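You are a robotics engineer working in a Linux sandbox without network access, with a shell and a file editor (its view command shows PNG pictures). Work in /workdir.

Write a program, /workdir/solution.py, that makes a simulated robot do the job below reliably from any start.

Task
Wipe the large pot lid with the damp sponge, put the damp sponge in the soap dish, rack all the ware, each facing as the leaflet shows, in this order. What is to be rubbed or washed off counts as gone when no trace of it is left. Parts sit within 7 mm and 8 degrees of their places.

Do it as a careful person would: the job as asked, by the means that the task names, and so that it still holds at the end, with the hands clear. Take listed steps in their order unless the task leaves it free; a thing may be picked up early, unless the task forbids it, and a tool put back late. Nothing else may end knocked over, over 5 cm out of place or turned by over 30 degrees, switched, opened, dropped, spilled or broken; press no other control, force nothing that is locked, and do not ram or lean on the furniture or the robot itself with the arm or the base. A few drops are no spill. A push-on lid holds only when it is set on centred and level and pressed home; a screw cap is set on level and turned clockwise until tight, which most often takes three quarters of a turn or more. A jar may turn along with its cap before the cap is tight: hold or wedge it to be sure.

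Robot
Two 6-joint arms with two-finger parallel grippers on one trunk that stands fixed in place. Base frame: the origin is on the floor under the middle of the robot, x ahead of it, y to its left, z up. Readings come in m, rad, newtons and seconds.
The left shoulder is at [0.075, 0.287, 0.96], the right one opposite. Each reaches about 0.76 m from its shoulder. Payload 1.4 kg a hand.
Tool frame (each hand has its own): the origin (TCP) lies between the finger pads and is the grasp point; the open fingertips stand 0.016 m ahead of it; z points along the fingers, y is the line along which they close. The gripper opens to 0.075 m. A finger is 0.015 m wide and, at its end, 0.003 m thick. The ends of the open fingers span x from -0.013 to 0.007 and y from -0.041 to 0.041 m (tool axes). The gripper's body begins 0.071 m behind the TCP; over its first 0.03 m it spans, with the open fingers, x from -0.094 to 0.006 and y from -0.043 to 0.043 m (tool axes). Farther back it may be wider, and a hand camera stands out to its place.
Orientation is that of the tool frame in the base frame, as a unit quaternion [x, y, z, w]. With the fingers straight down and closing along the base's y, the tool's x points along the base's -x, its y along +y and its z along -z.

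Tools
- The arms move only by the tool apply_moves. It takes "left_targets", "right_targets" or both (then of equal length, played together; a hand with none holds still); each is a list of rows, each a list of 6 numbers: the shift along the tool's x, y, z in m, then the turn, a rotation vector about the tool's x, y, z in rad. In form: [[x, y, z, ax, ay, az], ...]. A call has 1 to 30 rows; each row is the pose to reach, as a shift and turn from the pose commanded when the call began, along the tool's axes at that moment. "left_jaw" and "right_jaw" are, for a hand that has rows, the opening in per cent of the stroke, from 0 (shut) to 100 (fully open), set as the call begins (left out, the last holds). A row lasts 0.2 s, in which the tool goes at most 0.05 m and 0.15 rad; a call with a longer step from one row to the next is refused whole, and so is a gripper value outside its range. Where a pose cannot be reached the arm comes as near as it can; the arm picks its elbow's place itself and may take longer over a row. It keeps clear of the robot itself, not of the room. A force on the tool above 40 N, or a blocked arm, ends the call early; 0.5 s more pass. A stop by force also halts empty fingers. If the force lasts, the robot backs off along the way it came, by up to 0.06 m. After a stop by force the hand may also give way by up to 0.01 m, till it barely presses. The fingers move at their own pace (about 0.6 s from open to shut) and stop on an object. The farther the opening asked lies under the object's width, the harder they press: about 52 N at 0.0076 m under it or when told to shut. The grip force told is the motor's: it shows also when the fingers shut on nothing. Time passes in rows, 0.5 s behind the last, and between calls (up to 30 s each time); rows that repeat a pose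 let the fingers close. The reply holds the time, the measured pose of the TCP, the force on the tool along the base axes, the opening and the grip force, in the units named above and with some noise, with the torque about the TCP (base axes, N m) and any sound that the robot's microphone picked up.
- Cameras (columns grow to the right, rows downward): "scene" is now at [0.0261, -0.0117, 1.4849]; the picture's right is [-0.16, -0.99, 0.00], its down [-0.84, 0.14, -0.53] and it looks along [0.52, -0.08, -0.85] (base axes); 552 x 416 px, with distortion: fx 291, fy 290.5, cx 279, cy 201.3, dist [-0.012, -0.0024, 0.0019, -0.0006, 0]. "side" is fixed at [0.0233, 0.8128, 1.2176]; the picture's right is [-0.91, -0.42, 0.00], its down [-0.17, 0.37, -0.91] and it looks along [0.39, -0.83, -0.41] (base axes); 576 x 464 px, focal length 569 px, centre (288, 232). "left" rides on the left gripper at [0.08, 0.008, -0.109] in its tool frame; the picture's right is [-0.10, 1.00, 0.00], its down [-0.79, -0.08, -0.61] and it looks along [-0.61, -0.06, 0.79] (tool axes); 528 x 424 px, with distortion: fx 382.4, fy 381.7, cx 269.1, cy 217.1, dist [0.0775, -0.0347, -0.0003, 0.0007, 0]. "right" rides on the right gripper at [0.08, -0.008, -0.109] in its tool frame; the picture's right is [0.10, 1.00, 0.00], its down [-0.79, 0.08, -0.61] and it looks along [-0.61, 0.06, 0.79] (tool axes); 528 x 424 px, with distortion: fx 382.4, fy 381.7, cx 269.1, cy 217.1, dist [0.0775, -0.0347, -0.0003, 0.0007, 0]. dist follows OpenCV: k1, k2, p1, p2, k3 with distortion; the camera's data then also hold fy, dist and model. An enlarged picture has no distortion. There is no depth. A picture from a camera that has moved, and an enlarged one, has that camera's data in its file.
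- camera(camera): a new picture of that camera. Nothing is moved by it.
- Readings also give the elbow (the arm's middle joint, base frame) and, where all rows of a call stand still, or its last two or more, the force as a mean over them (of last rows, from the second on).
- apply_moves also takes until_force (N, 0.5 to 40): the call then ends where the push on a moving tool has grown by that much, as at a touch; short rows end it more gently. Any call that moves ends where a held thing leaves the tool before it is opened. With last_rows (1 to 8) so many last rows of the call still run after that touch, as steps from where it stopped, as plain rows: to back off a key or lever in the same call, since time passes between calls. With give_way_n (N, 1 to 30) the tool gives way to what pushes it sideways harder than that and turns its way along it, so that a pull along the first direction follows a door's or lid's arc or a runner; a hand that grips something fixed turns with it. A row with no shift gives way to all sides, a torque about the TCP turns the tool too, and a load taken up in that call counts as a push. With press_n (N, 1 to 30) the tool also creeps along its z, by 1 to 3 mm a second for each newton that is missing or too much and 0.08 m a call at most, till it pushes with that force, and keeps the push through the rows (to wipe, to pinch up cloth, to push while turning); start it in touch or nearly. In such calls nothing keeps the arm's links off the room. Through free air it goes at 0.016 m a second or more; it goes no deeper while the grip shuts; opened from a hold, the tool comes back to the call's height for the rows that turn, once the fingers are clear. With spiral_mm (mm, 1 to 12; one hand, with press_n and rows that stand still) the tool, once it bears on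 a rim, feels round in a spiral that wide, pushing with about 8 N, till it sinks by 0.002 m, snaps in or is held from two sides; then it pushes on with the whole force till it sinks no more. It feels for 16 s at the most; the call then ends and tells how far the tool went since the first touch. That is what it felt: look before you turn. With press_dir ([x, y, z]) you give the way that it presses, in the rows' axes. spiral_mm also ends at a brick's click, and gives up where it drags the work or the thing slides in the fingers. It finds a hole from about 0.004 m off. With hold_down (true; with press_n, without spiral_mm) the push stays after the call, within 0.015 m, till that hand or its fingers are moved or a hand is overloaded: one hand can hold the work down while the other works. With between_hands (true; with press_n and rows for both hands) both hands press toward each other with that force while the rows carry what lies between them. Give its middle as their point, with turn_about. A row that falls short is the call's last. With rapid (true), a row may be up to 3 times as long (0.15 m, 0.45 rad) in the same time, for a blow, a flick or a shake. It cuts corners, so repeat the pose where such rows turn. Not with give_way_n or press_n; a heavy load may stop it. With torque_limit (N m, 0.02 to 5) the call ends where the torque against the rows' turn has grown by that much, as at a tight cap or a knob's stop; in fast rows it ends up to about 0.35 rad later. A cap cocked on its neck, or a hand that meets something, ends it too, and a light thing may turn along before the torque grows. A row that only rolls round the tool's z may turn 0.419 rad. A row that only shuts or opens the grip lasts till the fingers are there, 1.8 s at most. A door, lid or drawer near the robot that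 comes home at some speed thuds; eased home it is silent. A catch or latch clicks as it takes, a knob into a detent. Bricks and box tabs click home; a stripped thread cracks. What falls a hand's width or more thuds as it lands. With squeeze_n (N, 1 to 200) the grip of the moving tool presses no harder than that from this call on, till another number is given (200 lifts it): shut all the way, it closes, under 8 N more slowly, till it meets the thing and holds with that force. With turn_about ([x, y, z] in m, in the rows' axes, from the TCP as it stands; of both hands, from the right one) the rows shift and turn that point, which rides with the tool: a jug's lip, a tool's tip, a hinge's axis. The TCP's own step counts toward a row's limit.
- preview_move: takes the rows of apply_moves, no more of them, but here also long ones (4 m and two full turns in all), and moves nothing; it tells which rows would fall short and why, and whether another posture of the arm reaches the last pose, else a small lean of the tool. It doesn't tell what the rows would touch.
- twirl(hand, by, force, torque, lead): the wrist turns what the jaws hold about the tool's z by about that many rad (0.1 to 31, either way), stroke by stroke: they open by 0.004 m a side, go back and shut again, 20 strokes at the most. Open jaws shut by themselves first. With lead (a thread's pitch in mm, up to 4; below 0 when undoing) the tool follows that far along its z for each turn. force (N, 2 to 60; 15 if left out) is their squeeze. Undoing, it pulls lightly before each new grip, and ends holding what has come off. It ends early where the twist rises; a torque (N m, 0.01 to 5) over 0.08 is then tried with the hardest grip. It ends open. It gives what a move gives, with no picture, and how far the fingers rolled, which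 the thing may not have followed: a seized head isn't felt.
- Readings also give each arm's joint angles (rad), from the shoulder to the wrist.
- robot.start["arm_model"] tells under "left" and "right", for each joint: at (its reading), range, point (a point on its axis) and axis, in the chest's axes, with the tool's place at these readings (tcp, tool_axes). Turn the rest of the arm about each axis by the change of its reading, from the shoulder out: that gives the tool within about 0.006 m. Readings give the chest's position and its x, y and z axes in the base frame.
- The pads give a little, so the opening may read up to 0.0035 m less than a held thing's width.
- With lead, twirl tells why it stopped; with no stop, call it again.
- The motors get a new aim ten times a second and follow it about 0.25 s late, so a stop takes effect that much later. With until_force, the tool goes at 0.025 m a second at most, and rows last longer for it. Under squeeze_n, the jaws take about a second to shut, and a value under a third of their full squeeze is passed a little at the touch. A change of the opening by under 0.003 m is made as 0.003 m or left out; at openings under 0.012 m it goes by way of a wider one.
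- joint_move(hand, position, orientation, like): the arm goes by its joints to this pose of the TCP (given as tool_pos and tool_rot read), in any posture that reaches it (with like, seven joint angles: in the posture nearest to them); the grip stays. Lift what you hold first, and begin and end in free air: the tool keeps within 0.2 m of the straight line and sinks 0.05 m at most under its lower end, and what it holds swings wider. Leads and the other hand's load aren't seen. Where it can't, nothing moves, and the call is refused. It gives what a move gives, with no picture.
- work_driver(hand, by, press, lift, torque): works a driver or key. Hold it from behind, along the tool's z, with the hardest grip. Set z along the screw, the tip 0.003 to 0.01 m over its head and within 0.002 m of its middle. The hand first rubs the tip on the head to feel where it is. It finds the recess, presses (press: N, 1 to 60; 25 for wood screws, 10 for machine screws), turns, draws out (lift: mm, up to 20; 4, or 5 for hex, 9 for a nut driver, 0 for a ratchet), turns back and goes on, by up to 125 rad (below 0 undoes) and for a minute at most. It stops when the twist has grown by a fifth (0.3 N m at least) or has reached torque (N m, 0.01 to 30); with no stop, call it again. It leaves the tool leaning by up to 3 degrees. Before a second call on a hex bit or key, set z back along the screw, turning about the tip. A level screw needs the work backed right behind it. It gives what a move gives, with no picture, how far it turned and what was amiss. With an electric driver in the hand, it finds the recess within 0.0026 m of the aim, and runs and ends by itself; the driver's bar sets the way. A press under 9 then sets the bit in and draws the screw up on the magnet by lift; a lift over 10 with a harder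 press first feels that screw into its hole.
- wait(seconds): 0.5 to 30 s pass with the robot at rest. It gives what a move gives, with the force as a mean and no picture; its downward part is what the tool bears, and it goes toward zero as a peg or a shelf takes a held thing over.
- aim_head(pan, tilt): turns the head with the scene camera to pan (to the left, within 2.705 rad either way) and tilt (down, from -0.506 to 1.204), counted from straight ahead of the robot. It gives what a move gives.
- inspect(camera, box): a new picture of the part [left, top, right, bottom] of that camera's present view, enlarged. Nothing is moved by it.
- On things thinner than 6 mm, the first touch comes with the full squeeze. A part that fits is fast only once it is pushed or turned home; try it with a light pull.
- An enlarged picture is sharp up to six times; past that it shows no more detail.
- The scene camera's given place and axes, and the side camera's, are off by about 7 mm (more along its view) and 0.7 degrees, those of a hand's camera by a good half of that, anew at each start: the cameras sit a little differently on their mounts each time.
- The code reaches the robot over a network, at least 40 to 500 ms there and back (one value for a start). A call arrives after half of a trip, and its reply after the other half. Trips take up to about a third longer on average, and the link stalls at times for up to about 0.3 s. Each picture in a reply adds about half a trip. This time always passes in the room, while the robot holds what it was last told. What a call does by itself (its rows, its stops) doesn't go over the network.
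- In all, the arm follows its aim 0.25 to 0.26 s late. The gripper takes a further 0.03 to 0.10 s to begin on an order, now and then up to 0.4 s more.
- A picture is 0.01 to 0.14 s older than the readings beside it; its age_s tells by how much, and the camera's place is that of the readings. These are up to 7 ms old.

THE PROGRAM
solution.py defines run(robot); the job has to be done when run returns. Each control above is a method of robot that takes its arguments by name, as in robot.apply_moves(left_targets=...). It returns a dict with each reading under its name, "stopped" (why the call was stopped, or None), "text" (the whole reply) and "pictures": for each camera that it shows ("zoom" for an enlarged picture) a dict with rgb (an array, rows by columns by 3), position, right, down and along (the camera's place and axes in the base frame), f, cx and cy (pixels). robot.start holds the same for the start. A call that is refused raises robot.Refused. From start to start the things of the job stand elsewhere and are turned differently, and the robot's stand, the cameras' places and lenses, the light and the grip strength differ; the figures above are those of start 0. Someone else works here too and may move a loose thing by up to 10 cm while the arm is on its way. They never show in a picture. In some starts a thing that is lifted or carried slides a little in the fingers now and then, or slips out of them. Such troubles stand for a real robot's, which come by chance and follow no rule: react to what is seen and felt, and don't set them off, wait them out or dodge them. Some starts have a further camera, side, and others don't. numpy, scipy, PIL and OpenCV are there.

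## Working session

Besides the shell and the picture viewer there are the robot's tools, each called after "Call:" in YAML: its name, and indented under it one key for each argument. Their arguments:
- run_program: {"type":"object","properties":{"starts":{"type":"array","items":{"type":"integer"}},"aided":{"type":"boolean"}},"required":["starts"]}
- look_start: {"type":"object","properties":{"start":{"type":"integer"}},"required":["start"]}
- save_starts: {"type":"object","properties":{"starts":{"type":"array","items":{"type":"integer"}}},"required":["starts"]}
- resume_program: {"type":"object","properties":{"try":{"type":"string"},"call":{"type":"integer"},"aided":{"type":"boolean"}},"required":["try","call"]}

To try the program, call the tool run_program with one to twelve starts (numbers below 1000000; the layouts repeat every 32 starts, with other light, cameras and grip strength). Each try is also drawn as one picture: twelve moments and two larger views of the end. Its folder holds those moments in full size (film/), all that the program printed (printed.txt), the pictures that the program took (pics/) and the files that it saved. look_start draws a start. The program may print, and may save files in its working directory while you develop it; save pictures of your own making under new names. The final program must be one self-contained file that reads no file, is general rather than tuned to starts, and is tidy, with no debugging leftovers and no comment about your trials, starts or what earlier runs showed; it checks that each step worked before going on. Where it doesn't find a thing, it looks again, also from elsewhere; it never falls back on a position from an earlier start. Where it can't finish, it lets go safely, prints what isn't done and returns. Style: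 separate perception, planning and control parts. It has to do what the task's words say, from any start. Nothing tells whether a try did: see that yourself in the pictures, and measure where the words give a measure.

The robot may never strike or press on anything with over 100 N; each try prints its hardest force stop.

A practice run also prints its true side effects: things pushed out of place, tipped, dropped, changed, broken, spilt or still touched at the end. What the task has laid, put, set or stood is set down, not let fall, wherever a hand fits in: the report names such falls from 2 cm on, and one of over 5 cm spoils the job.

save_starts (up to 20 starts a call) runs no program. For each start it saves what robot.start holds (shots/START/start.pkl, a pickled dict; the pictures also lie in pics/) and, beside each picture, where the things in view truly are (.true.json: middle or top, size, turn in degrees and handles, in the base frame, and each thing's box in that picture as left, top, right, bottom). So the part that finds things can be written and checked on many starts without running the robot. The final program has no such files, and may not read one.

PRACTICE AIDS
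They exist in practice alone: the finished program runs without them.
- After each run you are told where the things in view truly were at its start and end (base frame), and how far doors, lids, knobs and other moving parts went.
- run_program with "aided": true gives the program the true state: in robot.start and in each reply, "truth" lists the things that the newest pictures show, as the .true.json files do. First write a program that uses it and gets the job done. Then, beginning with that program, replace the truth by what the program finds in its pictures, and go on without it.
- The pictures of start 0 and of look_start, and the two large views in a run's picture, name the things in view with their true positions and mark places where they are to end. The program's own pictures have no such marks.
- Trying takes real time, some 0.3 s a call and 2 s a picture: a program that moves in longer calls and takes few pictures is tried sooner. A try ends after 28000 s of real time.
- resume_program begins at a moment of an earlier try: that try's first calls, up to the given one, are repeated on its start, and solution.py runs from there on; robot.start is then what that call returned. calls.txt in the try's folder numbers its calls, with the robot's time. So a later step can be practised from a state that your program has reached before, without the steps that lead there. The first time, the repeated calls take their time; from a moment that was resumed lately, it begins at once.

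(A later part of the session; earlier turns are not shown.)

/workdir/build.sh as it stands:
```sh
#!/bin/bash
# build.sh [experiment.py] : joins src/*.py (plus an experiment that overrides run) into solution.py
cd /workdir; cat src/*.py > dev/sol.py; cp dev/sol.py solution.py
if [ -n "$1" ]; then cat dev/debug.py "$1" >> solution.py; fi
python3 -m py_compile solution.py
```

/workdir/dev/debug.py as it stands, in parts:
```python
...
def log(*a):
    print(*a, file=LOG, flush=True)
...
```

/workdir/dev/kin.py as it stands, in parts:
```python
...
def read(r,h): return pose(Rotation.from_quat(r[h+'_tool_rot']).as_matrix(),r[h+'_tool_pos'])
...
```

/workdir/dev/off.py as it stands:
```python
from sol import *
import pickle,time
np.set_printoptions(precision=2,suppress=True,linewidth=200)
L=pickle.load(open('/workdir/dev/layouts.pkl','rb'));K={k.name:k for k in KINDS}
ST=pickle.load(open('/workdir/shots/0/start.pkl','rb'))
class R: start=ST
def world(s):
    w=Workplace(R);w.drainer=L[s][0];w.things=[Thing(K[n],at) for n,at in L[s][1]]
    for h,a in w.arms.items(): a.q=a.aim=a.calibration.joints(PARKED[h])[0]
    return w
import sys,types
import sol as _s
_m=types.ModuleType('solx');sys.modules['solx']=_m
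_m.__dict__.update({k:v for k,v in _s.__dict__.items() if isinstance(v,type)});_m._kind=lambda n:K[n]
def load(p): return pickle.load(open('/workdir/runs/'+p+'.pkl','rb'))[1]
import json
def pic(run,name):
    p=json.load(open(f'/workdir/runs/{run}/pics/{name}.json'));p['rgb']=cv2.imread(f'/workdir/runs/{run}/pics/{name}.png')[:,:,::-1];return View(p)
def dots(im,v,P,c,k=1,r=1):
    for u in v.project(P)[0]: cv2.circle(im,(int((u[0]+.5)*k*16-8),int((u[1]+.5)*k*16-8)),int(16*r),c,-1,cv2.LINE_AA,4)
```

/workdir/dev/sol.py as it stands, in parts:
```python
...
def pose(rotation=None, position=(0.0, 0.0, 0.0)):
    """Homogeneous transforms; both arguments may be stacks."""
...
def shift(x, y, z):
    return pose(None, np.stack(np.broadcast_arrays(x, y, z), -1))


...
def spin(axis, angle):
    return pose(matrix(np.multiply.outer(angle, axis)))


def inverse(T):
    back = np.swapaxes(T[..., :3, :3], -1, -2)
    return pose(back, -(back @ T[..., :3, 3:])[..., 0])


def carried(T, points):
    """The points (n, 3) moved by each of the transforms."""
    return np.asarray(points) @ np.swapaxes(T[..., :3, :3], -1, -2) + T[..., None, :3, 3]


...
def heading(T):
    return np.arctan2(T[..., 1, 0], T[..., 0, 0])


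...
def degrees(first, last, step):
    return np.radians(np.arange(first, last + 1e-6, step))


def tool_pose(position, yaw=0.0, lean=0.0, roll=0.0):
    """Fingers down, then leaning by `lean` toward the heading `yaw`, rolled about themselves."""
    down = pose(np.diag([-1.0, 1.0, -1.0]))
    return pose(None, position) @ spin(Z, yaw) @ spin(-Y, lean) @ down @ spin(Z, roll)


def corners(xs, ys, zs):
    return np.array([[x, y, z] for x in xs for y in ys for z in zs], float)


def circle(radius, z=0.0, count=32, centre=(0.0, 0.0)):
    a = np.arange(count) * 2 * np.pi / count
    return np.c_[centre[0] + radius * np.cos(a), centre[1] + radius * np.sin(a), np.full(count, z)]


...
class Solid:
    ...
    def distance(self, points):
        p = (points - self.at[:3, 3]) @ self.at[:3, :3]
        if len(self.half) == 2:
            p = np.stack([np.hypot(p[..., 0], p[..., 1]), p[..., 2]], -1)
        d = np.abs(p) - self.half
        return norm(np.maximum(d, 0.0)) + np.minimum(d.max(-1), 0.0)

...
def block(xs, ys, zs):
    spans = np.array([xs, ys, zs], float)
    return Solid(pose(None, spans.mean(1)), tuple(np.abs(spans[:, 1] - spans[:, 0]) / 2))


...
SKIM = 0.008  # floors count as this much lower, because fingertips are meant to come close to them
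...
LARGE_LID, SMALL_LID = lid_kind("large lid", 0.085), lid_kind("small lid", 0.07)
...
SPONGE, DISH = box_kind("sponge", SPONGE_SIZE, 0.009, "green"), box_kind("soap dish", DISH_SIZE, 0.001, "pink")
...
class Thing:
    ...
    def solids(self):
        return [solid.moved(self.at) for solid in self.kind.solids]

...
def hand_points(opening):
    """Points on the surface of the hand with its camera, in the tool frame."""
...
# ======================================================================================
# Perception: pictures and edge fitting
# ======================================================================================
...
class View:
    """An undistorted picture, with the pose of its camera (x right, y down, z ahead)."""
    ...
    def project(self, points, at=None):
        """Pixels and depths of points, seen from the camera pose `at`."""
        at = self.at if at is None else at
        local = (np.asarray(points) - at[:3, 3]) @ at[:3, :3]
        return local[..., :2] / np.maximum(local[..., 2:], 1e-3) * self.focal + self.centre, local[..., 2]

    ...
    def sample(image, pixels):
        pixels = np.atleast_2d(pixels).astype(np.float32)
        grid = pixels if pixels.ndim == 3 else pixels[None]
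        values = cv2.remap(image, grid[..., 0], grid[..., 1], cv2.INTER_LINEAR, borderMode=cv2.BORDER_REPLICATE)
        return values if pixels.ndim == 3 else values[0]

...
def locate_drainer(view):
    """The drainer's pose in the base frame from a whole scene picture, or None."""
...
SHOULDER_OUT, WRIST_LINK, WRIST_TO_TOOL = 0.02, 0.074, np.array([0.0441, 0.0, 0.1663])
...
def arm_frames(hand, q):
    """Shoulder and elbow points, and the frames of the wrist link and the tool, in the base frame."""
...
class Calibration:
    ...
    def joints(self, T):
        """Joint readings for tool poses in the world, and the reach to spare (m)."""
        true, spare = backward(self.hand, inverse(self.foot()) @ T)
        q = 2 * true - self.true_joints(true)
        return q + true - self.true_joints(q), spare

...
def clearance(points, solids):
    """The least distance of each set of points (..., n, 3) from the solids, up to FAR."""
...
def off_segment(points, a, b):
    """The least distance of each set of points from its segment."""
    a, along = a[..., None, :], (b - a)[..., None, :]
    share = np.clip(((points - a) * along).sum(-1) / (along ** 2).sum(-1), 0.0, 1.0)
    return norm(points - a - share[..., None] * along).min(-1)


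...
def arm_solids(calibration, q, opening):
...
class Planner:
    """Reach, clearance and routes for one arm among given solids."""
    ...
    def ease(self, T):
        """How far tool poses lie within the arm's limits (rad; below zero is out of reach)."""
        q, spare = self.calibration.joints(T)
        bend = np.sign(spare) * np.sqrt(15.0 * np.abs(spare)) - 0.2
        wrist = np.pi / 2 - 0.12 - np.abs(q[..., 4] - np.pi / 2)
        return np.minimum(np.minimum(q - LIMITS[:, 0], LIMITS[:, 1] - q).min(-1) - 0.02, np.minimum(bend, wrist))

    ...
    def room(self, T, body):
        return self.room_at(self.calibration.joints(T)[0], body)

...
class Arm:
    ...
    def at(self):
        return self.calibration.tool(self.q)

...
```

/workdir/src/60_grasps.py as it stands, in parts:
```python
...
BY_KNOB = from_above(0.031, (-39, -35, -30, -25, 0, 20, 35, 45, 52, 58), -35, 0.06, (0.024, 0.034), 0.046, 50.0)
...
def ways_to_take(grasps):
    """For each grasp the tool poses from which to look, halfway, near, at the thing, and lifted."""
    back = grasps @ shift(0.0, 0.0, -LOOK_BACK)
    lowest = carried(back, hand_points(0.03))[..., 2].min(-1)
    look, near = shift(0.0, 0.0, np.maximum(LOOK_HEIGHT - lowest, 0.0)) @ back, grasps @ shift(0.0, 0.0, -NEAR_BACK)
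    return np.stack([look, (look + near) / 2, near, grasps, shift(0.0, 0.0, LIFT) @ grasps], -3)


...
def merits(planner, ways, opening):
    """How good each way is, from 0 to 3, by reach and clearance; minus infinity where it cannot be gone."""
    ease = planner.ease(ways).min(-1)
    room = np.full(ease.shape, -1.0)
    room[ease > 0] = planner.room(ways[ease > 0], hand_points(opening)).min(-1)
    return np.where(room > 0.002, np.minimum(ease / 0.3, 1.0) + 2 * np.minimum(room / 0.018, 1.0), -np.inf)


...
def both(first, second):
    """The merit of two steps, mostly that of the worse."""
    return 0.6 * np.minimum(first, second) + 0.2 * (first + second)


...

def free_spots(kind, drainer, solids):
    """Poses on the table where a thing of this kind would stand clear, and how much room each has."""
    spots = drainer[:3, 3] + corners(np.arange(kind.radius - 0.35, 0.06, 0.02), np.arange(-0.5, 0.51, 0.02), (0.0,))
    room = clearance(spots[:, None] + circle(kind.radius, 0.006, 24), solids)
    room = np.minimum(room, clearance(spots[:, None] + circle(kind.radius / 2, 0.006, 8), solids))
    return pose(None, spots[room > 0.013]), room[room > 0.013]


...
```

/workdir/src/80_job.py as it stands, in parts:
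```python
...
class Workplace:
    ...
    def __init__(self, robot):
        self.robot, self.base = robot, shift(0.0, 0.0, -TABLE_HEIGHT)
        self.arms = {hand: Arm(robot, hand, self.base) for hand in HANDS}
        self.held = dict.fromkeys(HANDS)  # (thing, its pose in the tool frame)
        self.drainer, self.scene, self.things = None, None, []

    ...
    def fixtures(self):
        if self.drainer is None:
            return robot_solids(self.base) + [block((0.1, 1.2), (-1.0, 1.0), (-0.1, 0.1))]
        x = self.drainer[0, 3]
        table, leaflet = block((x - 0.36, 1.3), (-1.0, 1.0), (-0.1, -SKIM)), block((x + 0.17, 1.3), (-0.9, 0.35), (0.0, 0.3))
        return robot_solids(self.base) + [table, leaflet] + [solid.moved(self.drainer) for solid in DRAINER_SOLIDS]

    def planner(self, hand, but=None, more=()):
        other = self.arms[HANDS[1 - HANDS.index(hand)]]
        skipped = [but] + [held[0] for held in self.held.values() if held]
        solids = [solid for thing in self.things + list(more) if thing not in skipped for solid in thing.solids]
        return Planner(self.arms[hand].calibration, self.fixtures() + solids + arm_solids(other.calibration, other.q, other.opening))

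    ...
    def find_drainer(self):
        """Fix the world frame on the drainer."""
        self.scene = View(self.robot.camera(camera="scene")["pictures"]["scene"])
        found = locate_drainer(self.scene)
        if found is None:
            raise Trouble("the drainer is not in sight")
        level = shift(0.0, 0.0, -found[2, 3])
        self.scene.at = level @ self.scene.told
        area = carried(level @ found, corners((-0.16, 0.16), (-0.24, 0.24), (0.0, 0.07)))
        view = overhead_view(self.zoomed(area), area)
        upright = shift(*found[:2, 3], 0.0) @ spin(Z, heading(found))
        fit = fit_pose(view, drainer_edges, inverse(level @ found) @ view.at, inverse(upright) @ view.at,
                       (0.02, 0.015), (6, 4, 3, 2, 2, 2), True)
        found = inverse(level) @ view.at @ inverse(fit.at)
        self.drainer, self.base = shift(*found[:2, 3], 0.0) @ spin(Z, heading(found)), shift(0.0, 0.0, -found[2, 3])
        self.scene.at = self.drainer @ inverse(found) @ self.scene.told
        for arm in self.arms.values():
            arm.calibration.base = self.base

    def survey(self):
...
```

View /workdir/pics/m.png

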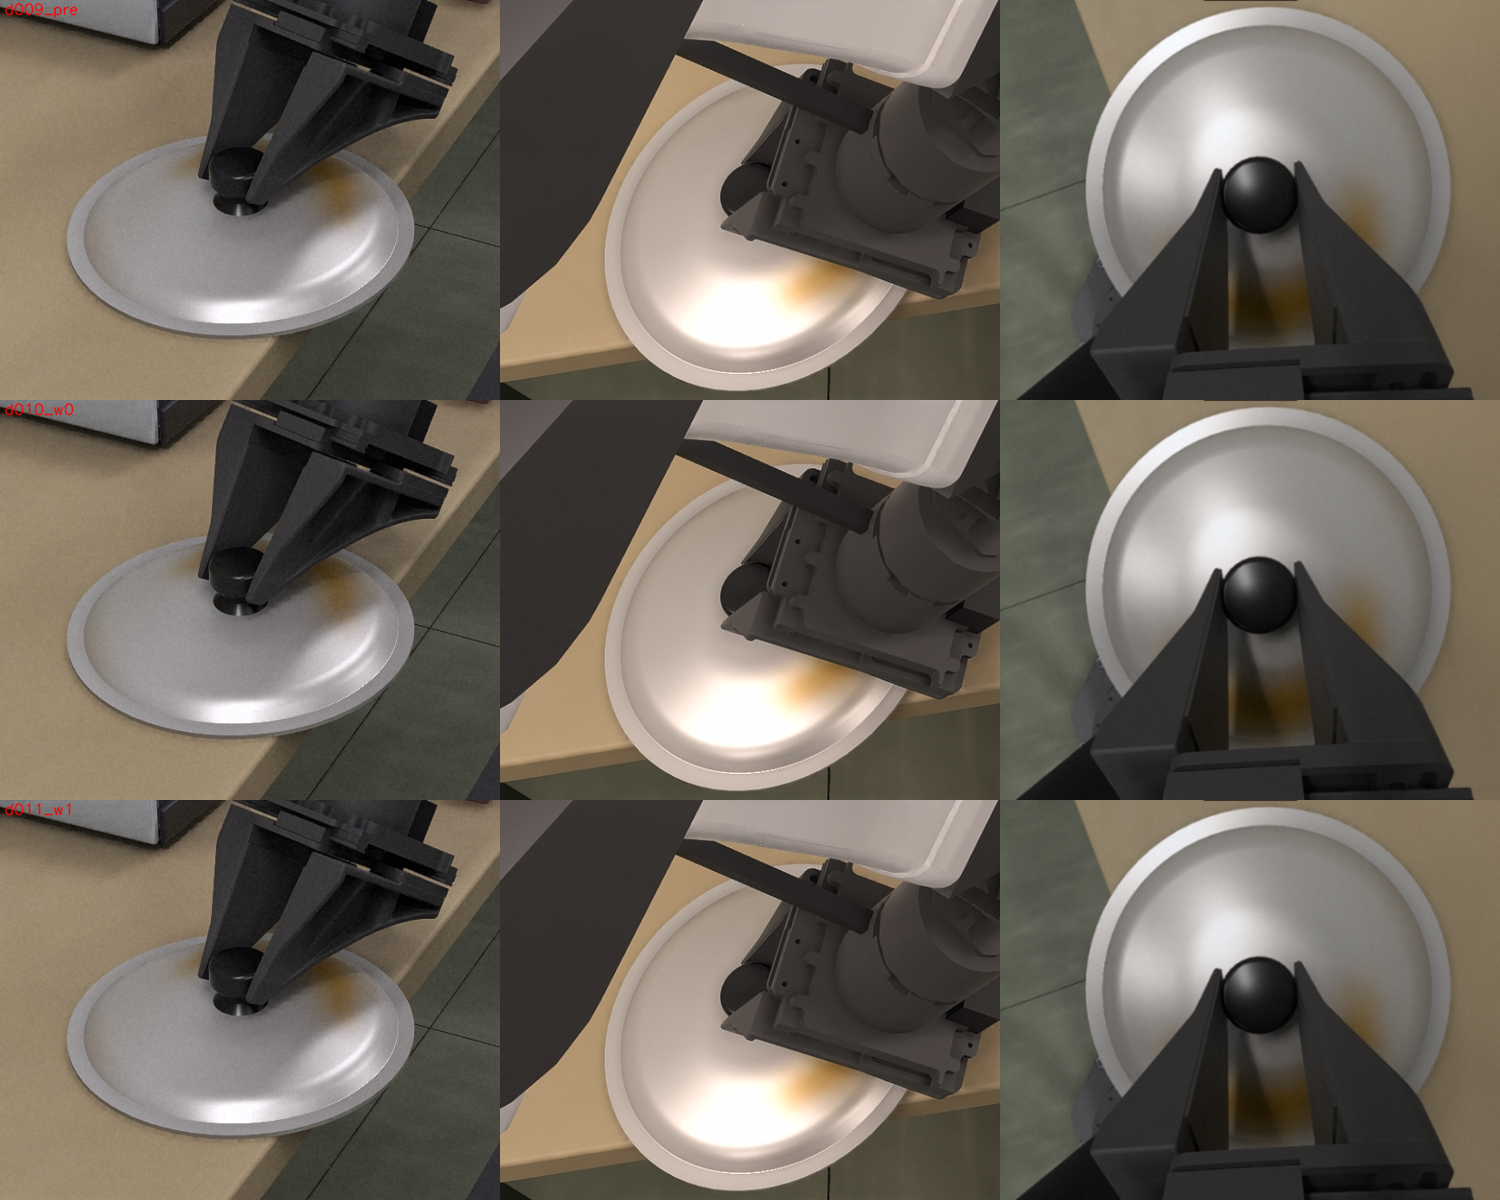

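View /workdir/start0/pics/000_scene.png

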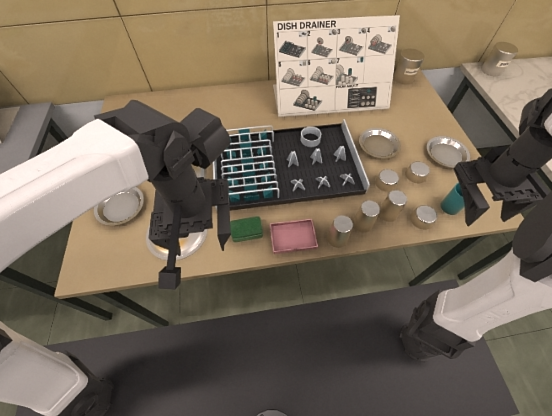

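```bash
cd /workdir/dev && cat > t31.py <<'E'
from off import *
w=load('024_start0/wipe');R,L=w.arms['right'],w.arms['left']
print(R.q,L.q);print(R.at[:3,3],L.at[:3,3])
def frames(a):
    s,e,wr,t=arm_frames(a.hand,a.q);return s,e,wr[:3,3],t[:3,3]-t[:3,:3]@WRIST_TO_TOOL,t
for a in (R,L): print([x for x in frames(a)[:4]],frames(a)[4][:3])
names='upper fore wristlink palm body cam f1 f2 f3 f4'.split()
S=arm_solids(L.calibration,L.q,L.opening);P=carried(R.at,hand_points(R.opening))
for n,s in zip(names,S): d=s.distance(P);print(n,round(d.min()*1000),hand_points(R.opening)[d.argmin()]*1000)
S=arm_solids(R.calibration,R.q,R.opening);P=carried(L.at,hand_points(L.opening))
for n,s in zip(names,S): d=s.distance(P);print(n,round(d.min()*1000),hand_points(L.opening)[d.argmin()]*1000)
A,B=frames(R),frames(L)
for i in range(3):
    print([round(1000*off_segment(np.linspace(A[i],A[i+1],30),B[j],B[j+1])) for j in range(3)])
E
python3 t31.py; ls ../runs/024_start0/film; sed -n 100,126p ../runs/024_start0/calls.txt | cut -c1-150
```

```text
[ 0.69  0.41  1.74  0.51  1.43 -0.23] [ 0.66  0.74  1.94  0.77  2.11 -1.07]
[ 0.38 -0.    0.14] [0.34 0.23 0.04]
[array([ 0.08, -0.29,  0.96]), array([ 0.16, -0.22,  1.2 ]), array([ 0.34, -0.07,  1.12]), array([ 0.37, -0.05,  1.05])] [[-0.51 -0.82  0.26  0.39]
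 [-0.71  0.57  0.4  -0.01]
 [-0.48  0.02 -0.88  0.88]]
[array([0.08, 0.29, 0.96]), array([0.22, 0.18, 1.15]), array([0.34, 0.08, 0.96]), array([0.33, 0.09, 0.89])] [[ 0.22  0.97  0.11  0.35]
 [ 0.79 -0.24  0.57  0.22]
 [ 0.58 -0.04 -0.81  0.78]]
upper 212 [ -66.92   21.92 -200.  ]
fore 10 [-61.    37.55 -48.  ]
wristlink 11 [-96.  43. -61.]
palm 108 [-6.   18.55 16.  ]
body 43 [  7.    23.55 -16.  ]
cam 111 [-68.    33.55 -36.  ]
f1 219 [-6.   18.55 16.  ]
f2 182 [-6.   18.55 16.  ]
f3 150 [-6.   18.55 16.  ]
f4 127 [-6.   18.55 16.  ]
upper 362 [ -66.92  -21.92 -200.  ]
fore 191 [ -45.   31. -200.]
wristlink 127 [ -45.   31. -200.]
palm 62 [ -45.   31. -200.]
body 94 [ -45.   31. -200.]
cam 114 [ -66.92   21.92 -200.  ]
f1 62 [ -66.92   21.92 -200.  ]
f2 52 [ -45.   31. -200.]
f3 46 [ -45.   31. -200.]
f4 56 [ -45.   31. -200.]
[406, 396, 418]
[279, 207, 216]
[279, 158, 158]
00_117s.png
01_124s.png
02_130s.png
03_146s.png
04_155s.png
05_163s.png
06_174s.png
07_183s.png
08_194s.png
09_217s.png
10_229s.png
11_230s.png
100 193.9 s apply_moves
101 194.8 s apply_moves
102 194.9 s camera
103 196.1 s apply_moves
104 198.0 s apply_moves
105 199.0 s apply_moves
106 199.9 s apply_moves
107 200.8 s apply_moves
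108 203.6 s apply_moves
109 204.9 s apply_moves
110 207.0 s apply_moves
111 207.9 s apply_moves
112 208.8 s apply_moves
113 209.6 s apply_moves
114 210.5 s apply_moves
115 211.3 s apply_moves
116 211.5 s inspect
117 211.7 s inspect
118 211.9 s camera
119 213.1 s apply_moves
120 216.5 s apply_moves
121 218.5 s apply_moves
122 218.6 s inspect
123 218.9 s inspect
124 219.1 s camera
125 221.1 s apply_moves
126 224.8 s apply_moves
```

```bash
cd /workdir/dev && cat mk_mos.py | head -30; ls ../runs; cat > t32.py <<'E'
from off import *
import glob
ims=[]
for s in (0,1,3,6,12,16,18,21,9,27,30,5):
    st=pickle.load(open(f'/workdir/shots/{s}/start.pkl','rb'));v=View(st['pictures']['scene']);v.at=shift(0,0,-0.742)@v.told
    xs,ys=np.arange(1.0,0.1,-0.0025),np.arange(0.8,-0.8,-0.0025)
    g=np.stack(np.meshgrid(xs,ys,[0.0],indexing='ij'),-1)[:,:,0]
    im=v.sample(v.rgb,v.project(g)[0])[:,:,::-1].copy();D=L[s][0]
    x=int((1.0-(D[0,3]-0.35))/0.0025);cv2.line(im,(0,x),(640,x),(0,0,255),1)
    cv2.putText(im,'%d h%.1f'%(s,np.degrees(heading(D))),(5,20),0,0.6,(0,0,255),2);ims.append(im)
cv2.imwrite('../pics/m.png',np.vstack([np.hstack(ims[i:i+3]) for i in range(0,12,3)]))
E
python3 t32.py
```

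```text
from sol import *
from u import montage
import pickle,glob,time
np.set_printoptions(precision=1,suppress=True,linewidth=200)
out={}
for s in range(32):
    d=pickle.load(open(glob.glob(f'../runs/01[234]_start{s}/data.pkl')[0],'rb'))
    R=d['R'];D=shift(R[0,3],R[1,3],0)@spin(Z,heading(R));fix=shift(0,0,-R[2,3])
    vs=[View(p) for p in d['tiles']]
    for v in vs: v.at=fix@v.told
    t=time.time()
    m=overhead_view(vs,carried(D,corners((-0.17,0.17),(-0.25,0.25),(0,0.07))))
    ex=inverse(D)@m.at
    f=fit_camera([m],drainer_edges,inverse(fix@R)@m.at,ex,(0.02,0.015),(6,4,3,2,2,2))
    R2=inverse(fix)@m.at@inverse(f.at)
    D=shift(R2[0,3],R2[1,3],0)@spin(Z,heading(R2));fix=D@inverse(R2)
    for v in vs: v.at=fix@v.told
    m=overhead_view(vs,D[:3,3]+corners((-0.4,0.22),(-0.72,0.72),(0,0.09)))
    print(s,round(f.share,2),f.count,R2[:3,3]*1000,rotvec(R2[:3,:3]@D[:3,:3].T)*1000,np.degrees(heading(D)).round(1),gap(R2,R)*1000,m.rgb.shape,round(time.time()-t,2))
    out[s]=(D,dict(rgb=m.rgb,f=m.focal[0],cx=m.centre[0]+.5,cy=m.centre[1]+.5,position=m.at[:3,3],right=m.at[:3,0],down=m.at[:3,1],along=m.at[:3,2]),m.hidden)
pickle.dump(out,open('mos.pkl','wb'))
montage([out[s][1]['rgb'][:,:,::-1] for s in (1,3,5,18,21,22)],'/workdir/pics/m.png',2,(980,430),(1,3,5,18,21,22))
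001_start0
004_start0
005_start0
006_start0
007_start0
008_start0
009_start0
010_start0
010_start16
010_start18
011_start0
012_start0
012_start1
012_start10
012_start11
012_start2
012_start3
012_start4
012_start5
012_start6
012_start7
012_start8
012_start9
013_start12
013_start13
013_start14
013_start15
013_start16
013_start17
013_start18
013_start19
013_start20
013_start21
013_start22
013_start23
014_start24
014_start25
014_start26
014_start27
014_start28
014_start29
014_start30
014_start31
015_start0
016_start0
017_start0
018_start0
019_start0
020_start0
021_start0
022_start0
023_start0
024_start0
```

View /workdir/pics/m.png

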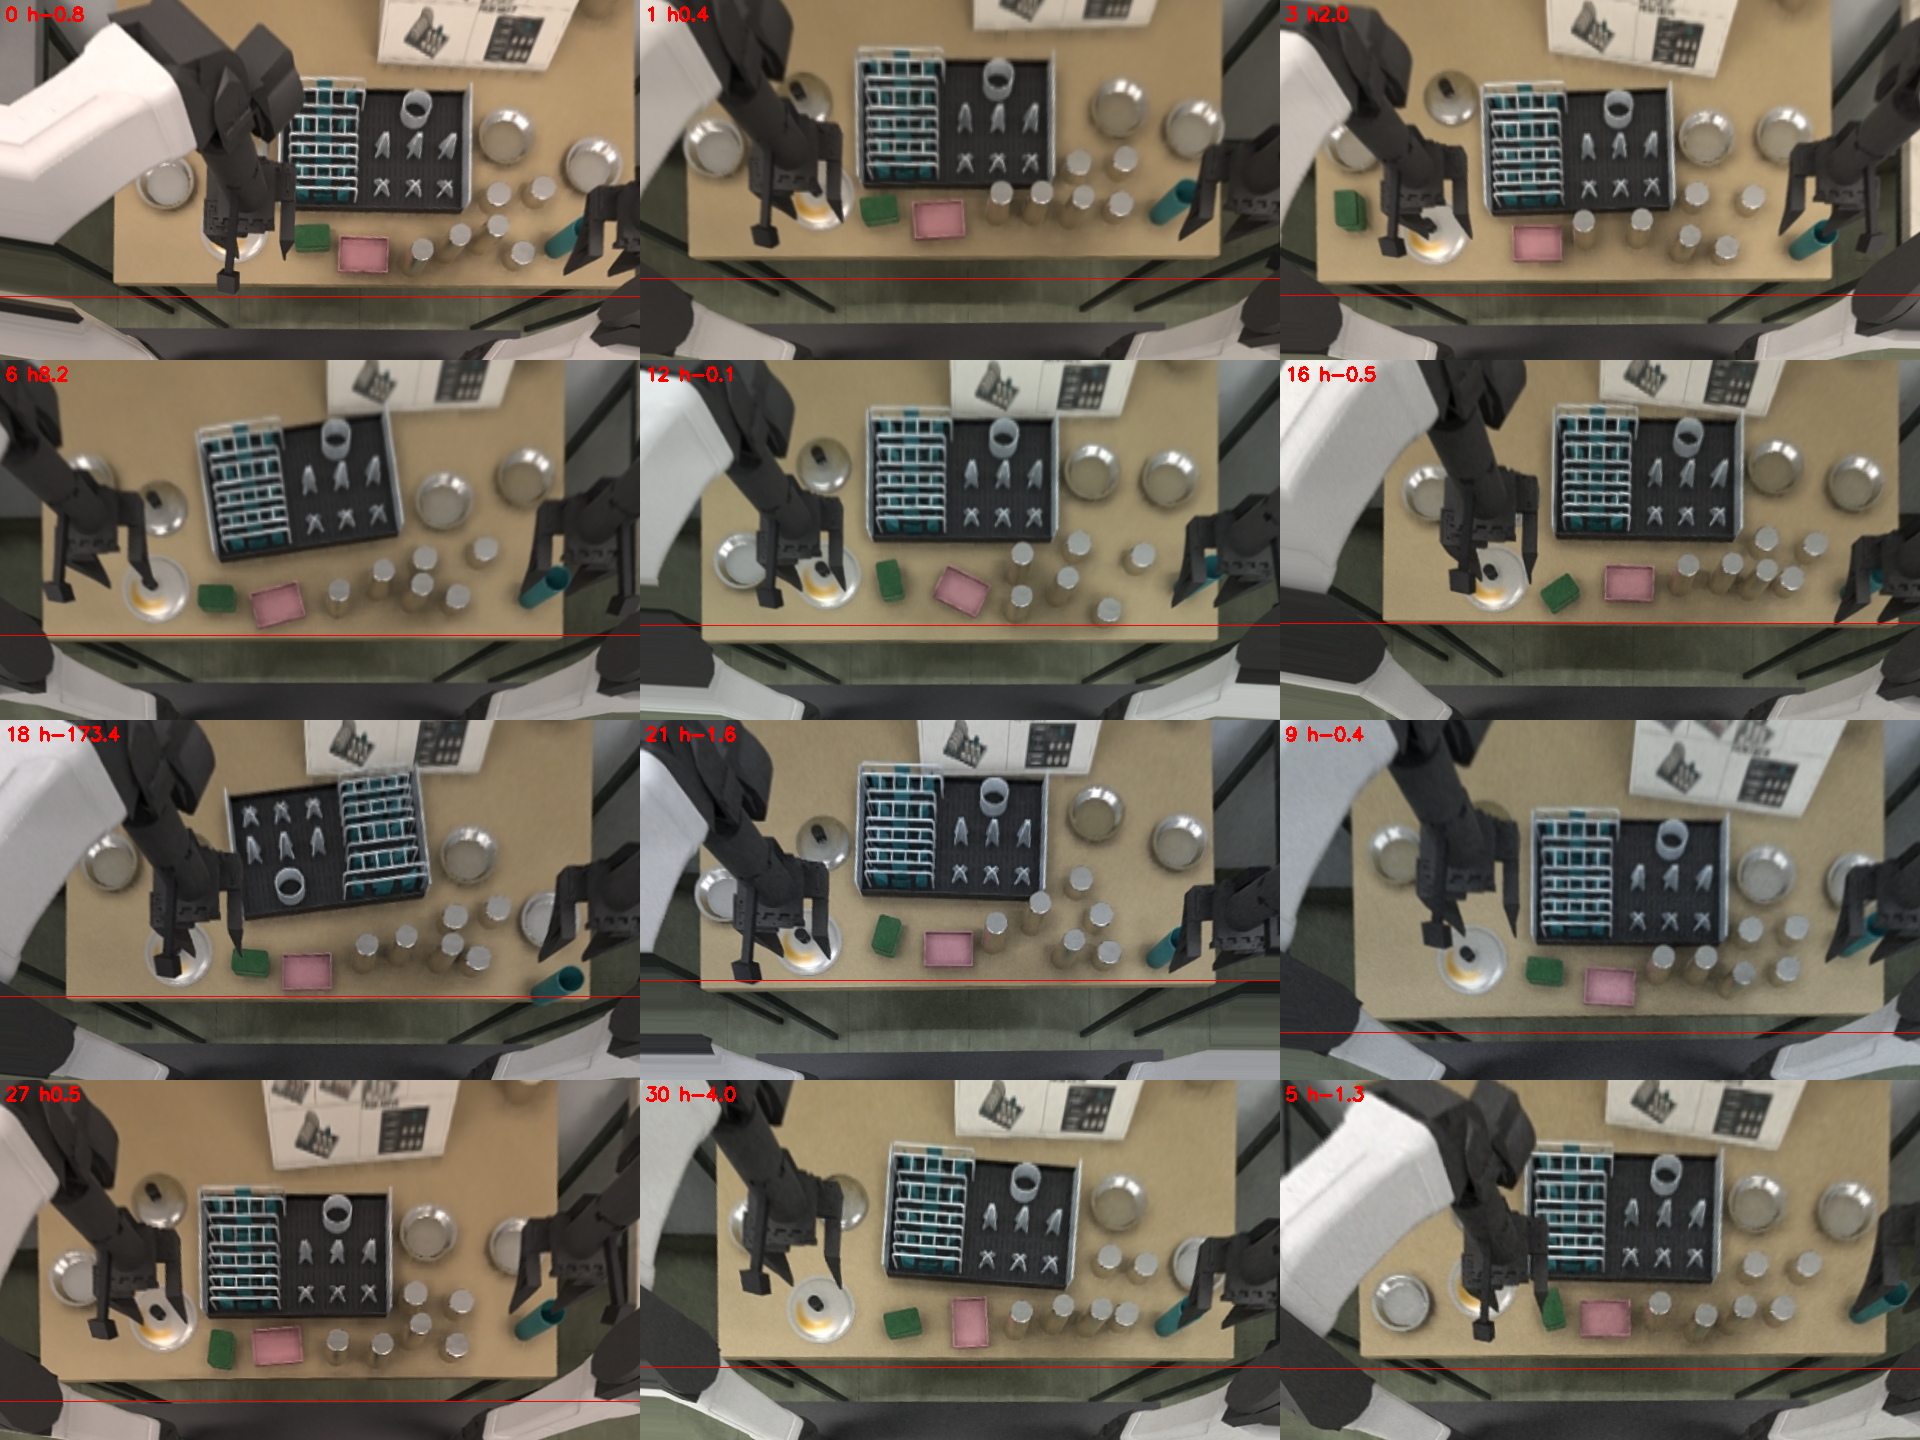

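```bash
cd /workdir && python3 - <<'E'
import re
p='src/30_things.py';s=open(p).read()
s+='''

def table_front(view, drainer):
    """The x of the table's front edge, from a whole scene picture."""
    xs = drainer[0, 3] - np.arange(0.16, 0.48, 0.002)
    grid = np.stack(np.meshgrid(xs, drainer[1, 3] + np.arange(-0.5, 0.5, 0.01), [0.0], indexing="ij"), -1)[:, :, 0]
    tone = np.log(np.median(view.sample(view.smooth, view.project(grid)[0])[..., 0], axis=1) + 10)
    return xs[2:-2][(tone[:-4] - tone[4:]).argmax()] + 0.01


'''
open(p,'w').write(s)
E
./build.sh; cd dev; cat > t33.py <<'E'
from off import *
out={}
for s in range(32):
    st=pickle.load(open(f'/workdir/shots/{s}/start.pkl','rb'));v=View(st['pictures']['scene']);F=locate_drainer(v)
    v.at=L[s][0]@inverse(F)@v.told
    out[s]=table_front(v,L[s][0]);print(s,round(out[s],3),round(out[s]-L[s][0][0,3],3),round(min(at[0,3]-K[n].radius for n,at in L[s][1] if K[n].round)-out[s],3),end=' | ')
pickle.dump(out,open('fronts.pkl','wb'))
E
python3 t33.py
```

```text
0 0.292 -0.316 0.016 | 1 0.199 -0.456 0.213 | 2 0.303 -0.32 0.015 | 3 0.31 -0.3 0.03 | 4 0.267 -0.308 0.022 | 5 0.318 -0.31 0.023 | 6 0.313 -0.348 0.03 | 7 0.303 -0.29 0.03 | 8 0.24 -0.334 0.018 | 9 0.27 -0.298 0.029 | 10 0.306 -0.296 0.038 | 11 0.313 -0.322 0.019 | 12 0.308 -0.378 0.025 | 13 0.28 -0.3 0.036 | 14 0.301 -0.33 0.043 | 15 0.305 -0.306 0.018 | 16 0.35 -0.342 0.021 | 17 0.306 -0.316 0.024 | 18 0.308 -0.352 -0.026 | 19 0.269 -0.292 0.044 | 20 0.251 -0.338 0.045 | 21 0.348 -0.35 0.015 | 22 0.255 -0.352 0.02 | 23 0.311 -0.342 0.001 | 24 0.308 -0.302 0.032 | 25 0.317 -0.294 0.026 | 26 0.281 -0.338 0.041 | 27 0.267 -0.28 0.015 | 28 0.262 -0.296 0.018 | 29 0.198 -0.456 0.174 | 30 0.314 -0.318 0.027 | 31 0.308 -0.334 0.032 | 
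```

```bash
cd /workdir && python3 - <<'E'
p='src/30_things.py';s=open(p).read()
s=s.replace('''    tone = np.log(np.median(view.sample(view.smooth, view.project(grid)[0])[..., 0], axis=1) + 10)
    return xs[2:-2][(tone[:-4] - tone[4:]).argmax()] + 0.01
''','''    red = np.percentile(view.sample(view.smooth, view.project(grid)[0])[..., 0], 70, axis=1)
    return xs[np.argmax(np.append(red[:-1], 0.0) < 0.7 * np.median(red[:50]))] + 0.01
''')
open(p,'w').write(s)
E
./build.sh; cd dev; python3 t33.py
```

```text
0 0.292 -0.316 0.016 | 1 0.355 -0.3 0.057 | 2 0.303 -0.32 0.015 | 3 0.306 -0.304 0.034 | 4 0.263 -0.312 0.026 | 5 0.316 -0.312 0.025 | 6 0.311 -0.35 0.032 | 7 0.305 -0.288 0.028 | 8 0.238 -0.336 0.02 | 9 0.266 -0.302 0.033 | 10 0.304 -0.298 0.04 | 11 0.311 -0.324 0.021 | 12 0.306 -0.38 0.027 | 13 0.274 -0.306 0.042 | 14 0.299 -0.332 0.045 | 15 0.301 -0.31 0.022 | 16 0.352 -0.34 0.019 | 17 0.306 -0.316 0.024 | 18 0.308 -0.352 -0.026 | 19 0.267 -0.294 0.046 | 20 0.249 -0.34 0.047 | 21 0.34 -0.358 0.023 | 22 0.251 -0.356 0.024 | 23 0.309 -0.344 0.003 | 24 0.306 -0.304 0.034 | 25 0.315 -0.296 0.028 | 26 0.279 -0.34 0.043 | 27 0.263 -0.284 0.019 | 28 0.258 -0.3 0.022 | 29 0.354 -0.3 0.018 | 30 0.314 -0.318 0.027 | 31 0.306 -0.336 0.034 | 
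```

```bash
cd /workdir && python3 - <<'E'
p='src/60_grasps.py';s=open(p).read()
i=s.index('def free_spots');s=s[:i]+'''def free_spots(kind, front, drainer, solids):
    """Poses on the table where a thing of this kind would stand clear."""
    spots = corners(np.arange(front + 0.75 * kind.radius, drainer[0, 3] + 0.06, 0.02), drainer[1, 3] + np.arange(-0.5, 0.51, 0.02), (0.0,))
    rings = np.vstack([circle(kind.radius, 0.006, 24), circle(kind.radius / 2, 0.006, 8)])
    return pose(None, spots[clearance(spots[:, None] + rings, solids) > 0.013])


# ----- wiping

WIPE_ARC, WIPE_SWING, DOME_RADIUS, DOME_TOP = np.radians(22), np.radians(36), 0.205, 0.0157
HOLDING_DOWN = spin(Z, np.pi) @ BY_KNOB.grasps[1]


def sponge_on_dome(angles):
    """Poses of the sponge, in the large lid's frame, that lie on the dome with one end toward the knob."""
    return (shift(0.0, 0.0, DOME_TOP - DOME_RADIUS) @ spin(Z, angles) @ spin(Y, 0.052 / DOME_RADIUS)
            @ shift(0.012, 0.0, DOME_RADIUS) @ spin(Z, np.pi))


@dataclass
class WipePlan:
    """Where the lid is to lie, with its x toward the wiping hand, and how the other hand holds it there."""
    merit: float
    at: np.ndarray
    knob_grasp: np.ndarray


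def wipe_plans(wiping, holding, hold, places):
    """Plans to wipe the lid at these poses, the best first."""
    strokes = sponge_on_dome(np.linspace(-WIPE_ARC, WIPE_ARC, 3)) @ hold
    strokes = np.concatenate([strokes, shift(0.0, 0.0, 0.03) @ strokes[1:2] @ shift(0.0, 0.0, -0.04)])
    grasps, swings = spin(Z, degrees(-30, 30, 15)) @ HOLDING_DOWN, spin(Z, np.array([-WIPE_SWING, 0.0, WIPE_SWING]))
    ways = np.concatenate([ways_to_take(places[:, None] @ grasps)[..., :-1, :, :], places[:, None, None] @ swings @ grasps[:, None]], 2)
    near = (wiping.ease(places[:, None] @ strokes).min(-1) > 0) & (holding.ease(ways).min(-1).max(-1) > 0)
    held = merits(holding, ways[near], BY_KNOB.jaw) - [0.3, 0.1, 0.0, 0.1, 0.3]
    scores = both(merits(wiping, places[near, None] @ strokes, 0.04), held.max(-1, initial=-np.inf))
    for k in np.argsort(-scores)[:np.isfinite(scores).sum()]:
        at, grasp = places[near][k], grasps[held[k].argmax()]
        other = [solid for q in holding.calibration.joints(at @ swings @ grasp)[0] for solid in arm_solids(holding.calibration, q, 0.03)]
        apart = Planner(wiping.calibration, other).room(at @ strokes, hand_points(0.04)).min()
        if apart > 0.015:
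            plan = WipePlan(scores[k], at, grasp)
            plan.apart = apart
            yield plan


'''
open(p,'w').write(s)
p='src/80_job.py';s=open(p).read()
s=s.replace("self.drainer, self.scene, self.things = None, None, []","self.drainer, self.front, self.scene, self.things = None, None, None, []")
s=s.replace("block((x - 0.36, 1.3), (-1.0, 1.0), (-0.1, -SKIM))","block((self.front - 0.02, 1.3), (-1.0, 1.0), (-0.1, -SKIM))")
s=s.replace("""        for arm in self.arms.values():
            arm.calibration.base = self.base
""","""        self.front = table_front(self.scene, self.drainer)
        for arm in self.arms.values():
            arm.calibration.base = self.base
""")
open(p,'w').write(s)
p='dev/off.py';s=open(p).read()
s=s.replace("w.drainer=L[s][0];","w.drainer=L[s][0];w.front=FR[s];").replace("class R:","FR=pickle.load(open('/workdir/dev/fronts.pkl','rb'))\nclass R:")
open(p,'w').write(s)
E
./build.sh; cd dev; cat > t27.py <<'E'
from off import *
import sys
for s in [int(x) for x in sys.argv[1:]] or range(32):
    w=world(s);D=w.drainer;t0=time.time();o=''
    lid,sp,dish=([t for t in w.things if t.kind is k][0] for k in (LARGE_LID,SPONGE,DISH))
    w.things=[t for t in w.things if t not in(lid,sp)]
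    spots=free_spots(LARGE_LID,w.front,D,w.planner('left').solids[5:]);spots=np.concatenate([lid.at[None],spots])
    places=(spots[:,None]@spin(Z,degrees(0,345,15))).reshape(-1,4,4)
    for wi,ho in (('right','left'),('left','right')):
        o+=' | '+wi[0]
        for lam in (20,30,40):
            hold=tool_pose(0.02*Z,0,np.radians(lam))@shift(0,0,-0.006)
            f=lambda b:('%.1f@%d,%d/%d a%d'%(b.merit,*(100*(b.at-lid.at)[:2,3]),np.degrees(heading(b.at)),b.apart*1000) if b else '-')
            o+=' %d:[%s %s]'%(lam,f(next(wipe_plans(w.planner(wi),w.planner(ho),hold,places[:24]),None)).split('@')[0],f(next(wipe_plans(w.planner(wi),w.planner(ho),hold,places),None)))
    print(s,'%.0fs'%(time.time()-t0),'lid',(lid.at[:2,3]),len(spots),o,flush=True)
E
python3 t27.py
```

```text
0 1s lid [0.43 0.21] 45  | r 20:[1.7 3.0@-6,1/-105 a19] 30:[1.8 3.0@-6,1/-105 a34] 40:[1.8 3.0@-6,1/-105 a35] | l 20:[- -] 30:[- -] 40:[- -]
1 1s lid [0.5  0.34] 63  | r 20:[- -] 30:[- 2.3@-7,-8/-105 a34] 40:[- 2.1@-7,-8/-135 a22] | l 20:[- -] 30:[- -] 40:[- -]
2 1s lid [0.4  0.33] 69  | r 20:[- 3.0@-3,-9/-105 a19] 30:[- 3.0@-3,-9/-105 a34] 40:[- 2.6@-3,2/-105 a33] | l 20:[- -] 30:[- -] 40:[- -]
3 1s lid [0.42 0.42] 101  | r 20:[- -] 30:[- -] 40:[- -] | l 20:[- -] 30:[- -] 40:[- -]
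4 2s lid [0.39 0.19] 50  | r 20:[2.4 2.9@-4,2/-105 a19] 30:[2.4 2.9@-4,2/-105 a34] 40:[1.5 2.9@-4,2/-105 a35] | l 20:[- -] 30:[- -] 40:[- -]
5 1s lid [0.48 0.29] 31  | r 20:[- 2.9@-10,-6/-105 a19] 30:[- 2.9@-10,-6/-105 a34] 40:[- 2.3@-8,-6/-135 a22] | l 20:[- -] 30:[- -] 40:[- -]
6 1s lid [0.43 0.41] 76  | r 20:[- 2.7@-5,-14/-105 a19] 30:[- 2.8@-5,-10/-105 a22] 40:[- 2.0@-3,-12/-135 a22] | l 20:[- -] 30:[- -] 40:[- -]
7 1s lid [0.42 0.37] 60  | r 20:[- 2.9@-4,-11/-105 a19] 30:[- 2.9@-4,-5/-105 a22] 40:[- 2.8@-4,-3/-105 a33] | l 20:[- -] 30:[- -] 40:[- -]
8 2s lid [0.37 0.31] 94  | r 20:[- 3.0@-2,-8/-105 a19] 30:[2.9 3.0@-2,-8/-105 a34] 40:[2.9 3.0@-6,1/-90 a35] | l 20:[- -] 30:[- -] 40:[- -]
9 2s lid [0.39 0.31] 104  | r 20:[- 3.0@-4,-8/-105 a19] 30:[- 3.0@-4,-8/-105 a34] 40:[2.6 2.9@-4,0/-105 a33] | l 20:[- -] 30:[- -] 40:[- -]
10 1s lid [0.44 0.26] 85  | r 20:[- 2.9@-7,-1/-105 a19] 30:[- 2.9@-7,-1/-105 a34] 40:[- 2.9@-7,-1/-105 a35] | l 20:[- -] 30:[- -] 40:[- -]
11 1s lid [0.42 0.36] 86  | r 20:[- 2.9@-4,-13/-105 a19] 30:[- 2.9@-4,-13/-105 a34] 40:[1.9 2.6@-4,-1/-105 a33] | l 20:[- -] 30:[- -] 40:[- -]
12 1s lid [0.46 0.33] 77  | r 20:[- 2.9@-9,-9/-105 a19] 30:[- 2.9@-9,-9/-105 a34] 40:[- 2.8@-9,0/-105 a33] | l 20:[- -] 30:[- -] 40:[- -]
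13 1s lid [0.4  0.33] 96  | r 20:[- 3.0@-6,-7/-105 a19] 30:[- 3.0@-6,-7/-105 a34] 40:[2.4 2.9@-6,-1/-105 a33] | l 20:[- -] 30:[- -] 40:[- -]
14 1s lid [0.46 0.27] 74  | r 20:[- 3.0@-9,-3/-105 a19] 30:[- 3.0@-9,-3/-105 a34] 40:[1.5 2.9@-9,4/-105 a33] | l 20:[- -] 30:[- -] 40:[- -]
15 1s lid [0.41 0.38] 62  | r 20:[- 2.9@-4,-13/-105 a19] 30:[- 2.9@-4,-13/-105 a34] 40:[- 2.4@-4,-1/-105 a33] | l 20:[- -] 30:[- -] 40:[- -]
16 1s lid [0.46 0.27] 67  | r 20:[- 2.5@-3,-5/-105 a19] 30:[- 2.5@-3,-5/-105 a34] 40:[- 2.5@-3,4/-105 a33] | l 20:[- -] 30:[- -] 40:[- -]
17 1s lid [0.43 0.29] 76  | r 20:[- 2.9@-6,-5/-105 a19] 30:[- 2.9@-6,-5/-105 a34] 40:[1.5 2.9@-6,2/-105 a33] | l 20:[- -] 30:[- -] 40:[- -]
18 1s lid [0.42 0.35] 80  | r 20:[- 2.9@-4,-10/-105 a19] 30:[- 2.9@-4,-10/-105 a34] 40:[2.0 2.7@-4,0/-105 a33] | l 20:[- -] 30:[- -] 40:[- -]
19 1s lid [0.42 0.31] 86  | r 20:[- 3.0@-6,-7/-105 a19] 30:[- 3.0@-6,-7/-105 a34] 40:[2.0 2.9@-6,0/-105 a33] | l 20:[- -] 30:[- -] 40:[- -]
20 1s lid [0.39 0.42] 68  | r 20:[- 3.0@-5,-15/-105 a19] 30:[- 2.9@-7,-15/-90 a22] 40:[- 2.0@-5,-3/-105 a22] | l 20:[- -] 30:[- -] 40:[- -]
21 1s lid [0.45 0.38] 81  | r 20:[- 2.6@-4,-16/-105 a19] 30:[- 2.6@-4,-16/-105 a34] 40:[- 2.4@-4,-16/-135 a22] | l 20:[- -] 30:[- -] 40:[- -]
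22 2s lid [0.4 0.4] 130  | r 20:[- 3.0@-6,-17/-105 a19] 30:[- 3.0@-6,-15/-105 a34] 40:[- 3.0@-8,-7/-90 a35] | l 20:[- -] 30:[- -] 40:[- -]
23 2s lid [0.4  0.44] 102  | r 20:[- 2.9@-2,-20/-105 a19] 30:[- 2.9@-2,-20/-105 a34] 40:[- 2.9@-2,-12/-105 a33] | l 20:[- -] 30:[- -] 40:[- -]
24 1s lid [0.45 0.34] 58  | r 20:[- 2.9@-7,-8/-105 a19] 30:[- 2.9@-7,-2/-105 a22] 40:[- 1.6@-7,3/-120 a22] | l 20:[- -] 30:[- -] 40:[- -]
25 1s lid [0.43 0.32] 51  | r 20:[- 2.8@-4,-8/-105 a19] 30:[- 2.8@-4,-8/-105 a34] 40:[2.2 2.8@-4,0/-105 a33] | l 20:[- -] 30:[- -] 40:[- -]
26 2s lid [0.41 0.29] 107  | r 20:[- 3.0@-6,-5/-105 a19] 30:[2.3 3.0@-6,-5/-105 a34] 40:[2.4 3.0@-6,0/-90 a35] | l 20:[- -] 30:[- -] 40:[- -]
27 1s lid [0.41 0.39] 55  | r 20:[- -] 30:[- 2.3@-7,-5/-105 a22] 40:[- -] | l 20:[- -] 30:[- -] 40:[- -]
28 2s lid [0.38 0.2 ] 66  | r 20:[1.9 3.0@-3,4/-105 a19] 30:[2.5 3.0@-3,4/-105 a34] 40:[- 3.0@-5,12/-90 a35] | l 20:[- -] 30:[- -] 40:[- -]
29 1s lid [0.49 0.31] 89  | r 20:[- 2.5@-7,-10/-105 a19] 30:[- 2.5@-7,-10/-105 a34] 40:[- 2.5@-7,0/-105 a33] | l 20:[- -] 30:[- -] 40:[- -]
30 1s lid [0.43 0.35] 84  | r 20:[- 2.9@-4,-11/-105 a19] 30:[- 2.9@-4,-11/-105 a34] 40:[2.0 2.8@-4,-3/-105 a33] | l 20:[- -] 30:[- -] 40:[- -]
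31 1s lid [0.44 0.25] 42  | r 20:[- 2.9@-7,-1/-105 a19] 30:[- 2.9@-7,-1/-105 a34] 40:[- 2.1@-7,2/-105 a35] | l 20:[- -] 30:[- -] 40:[- -]
```

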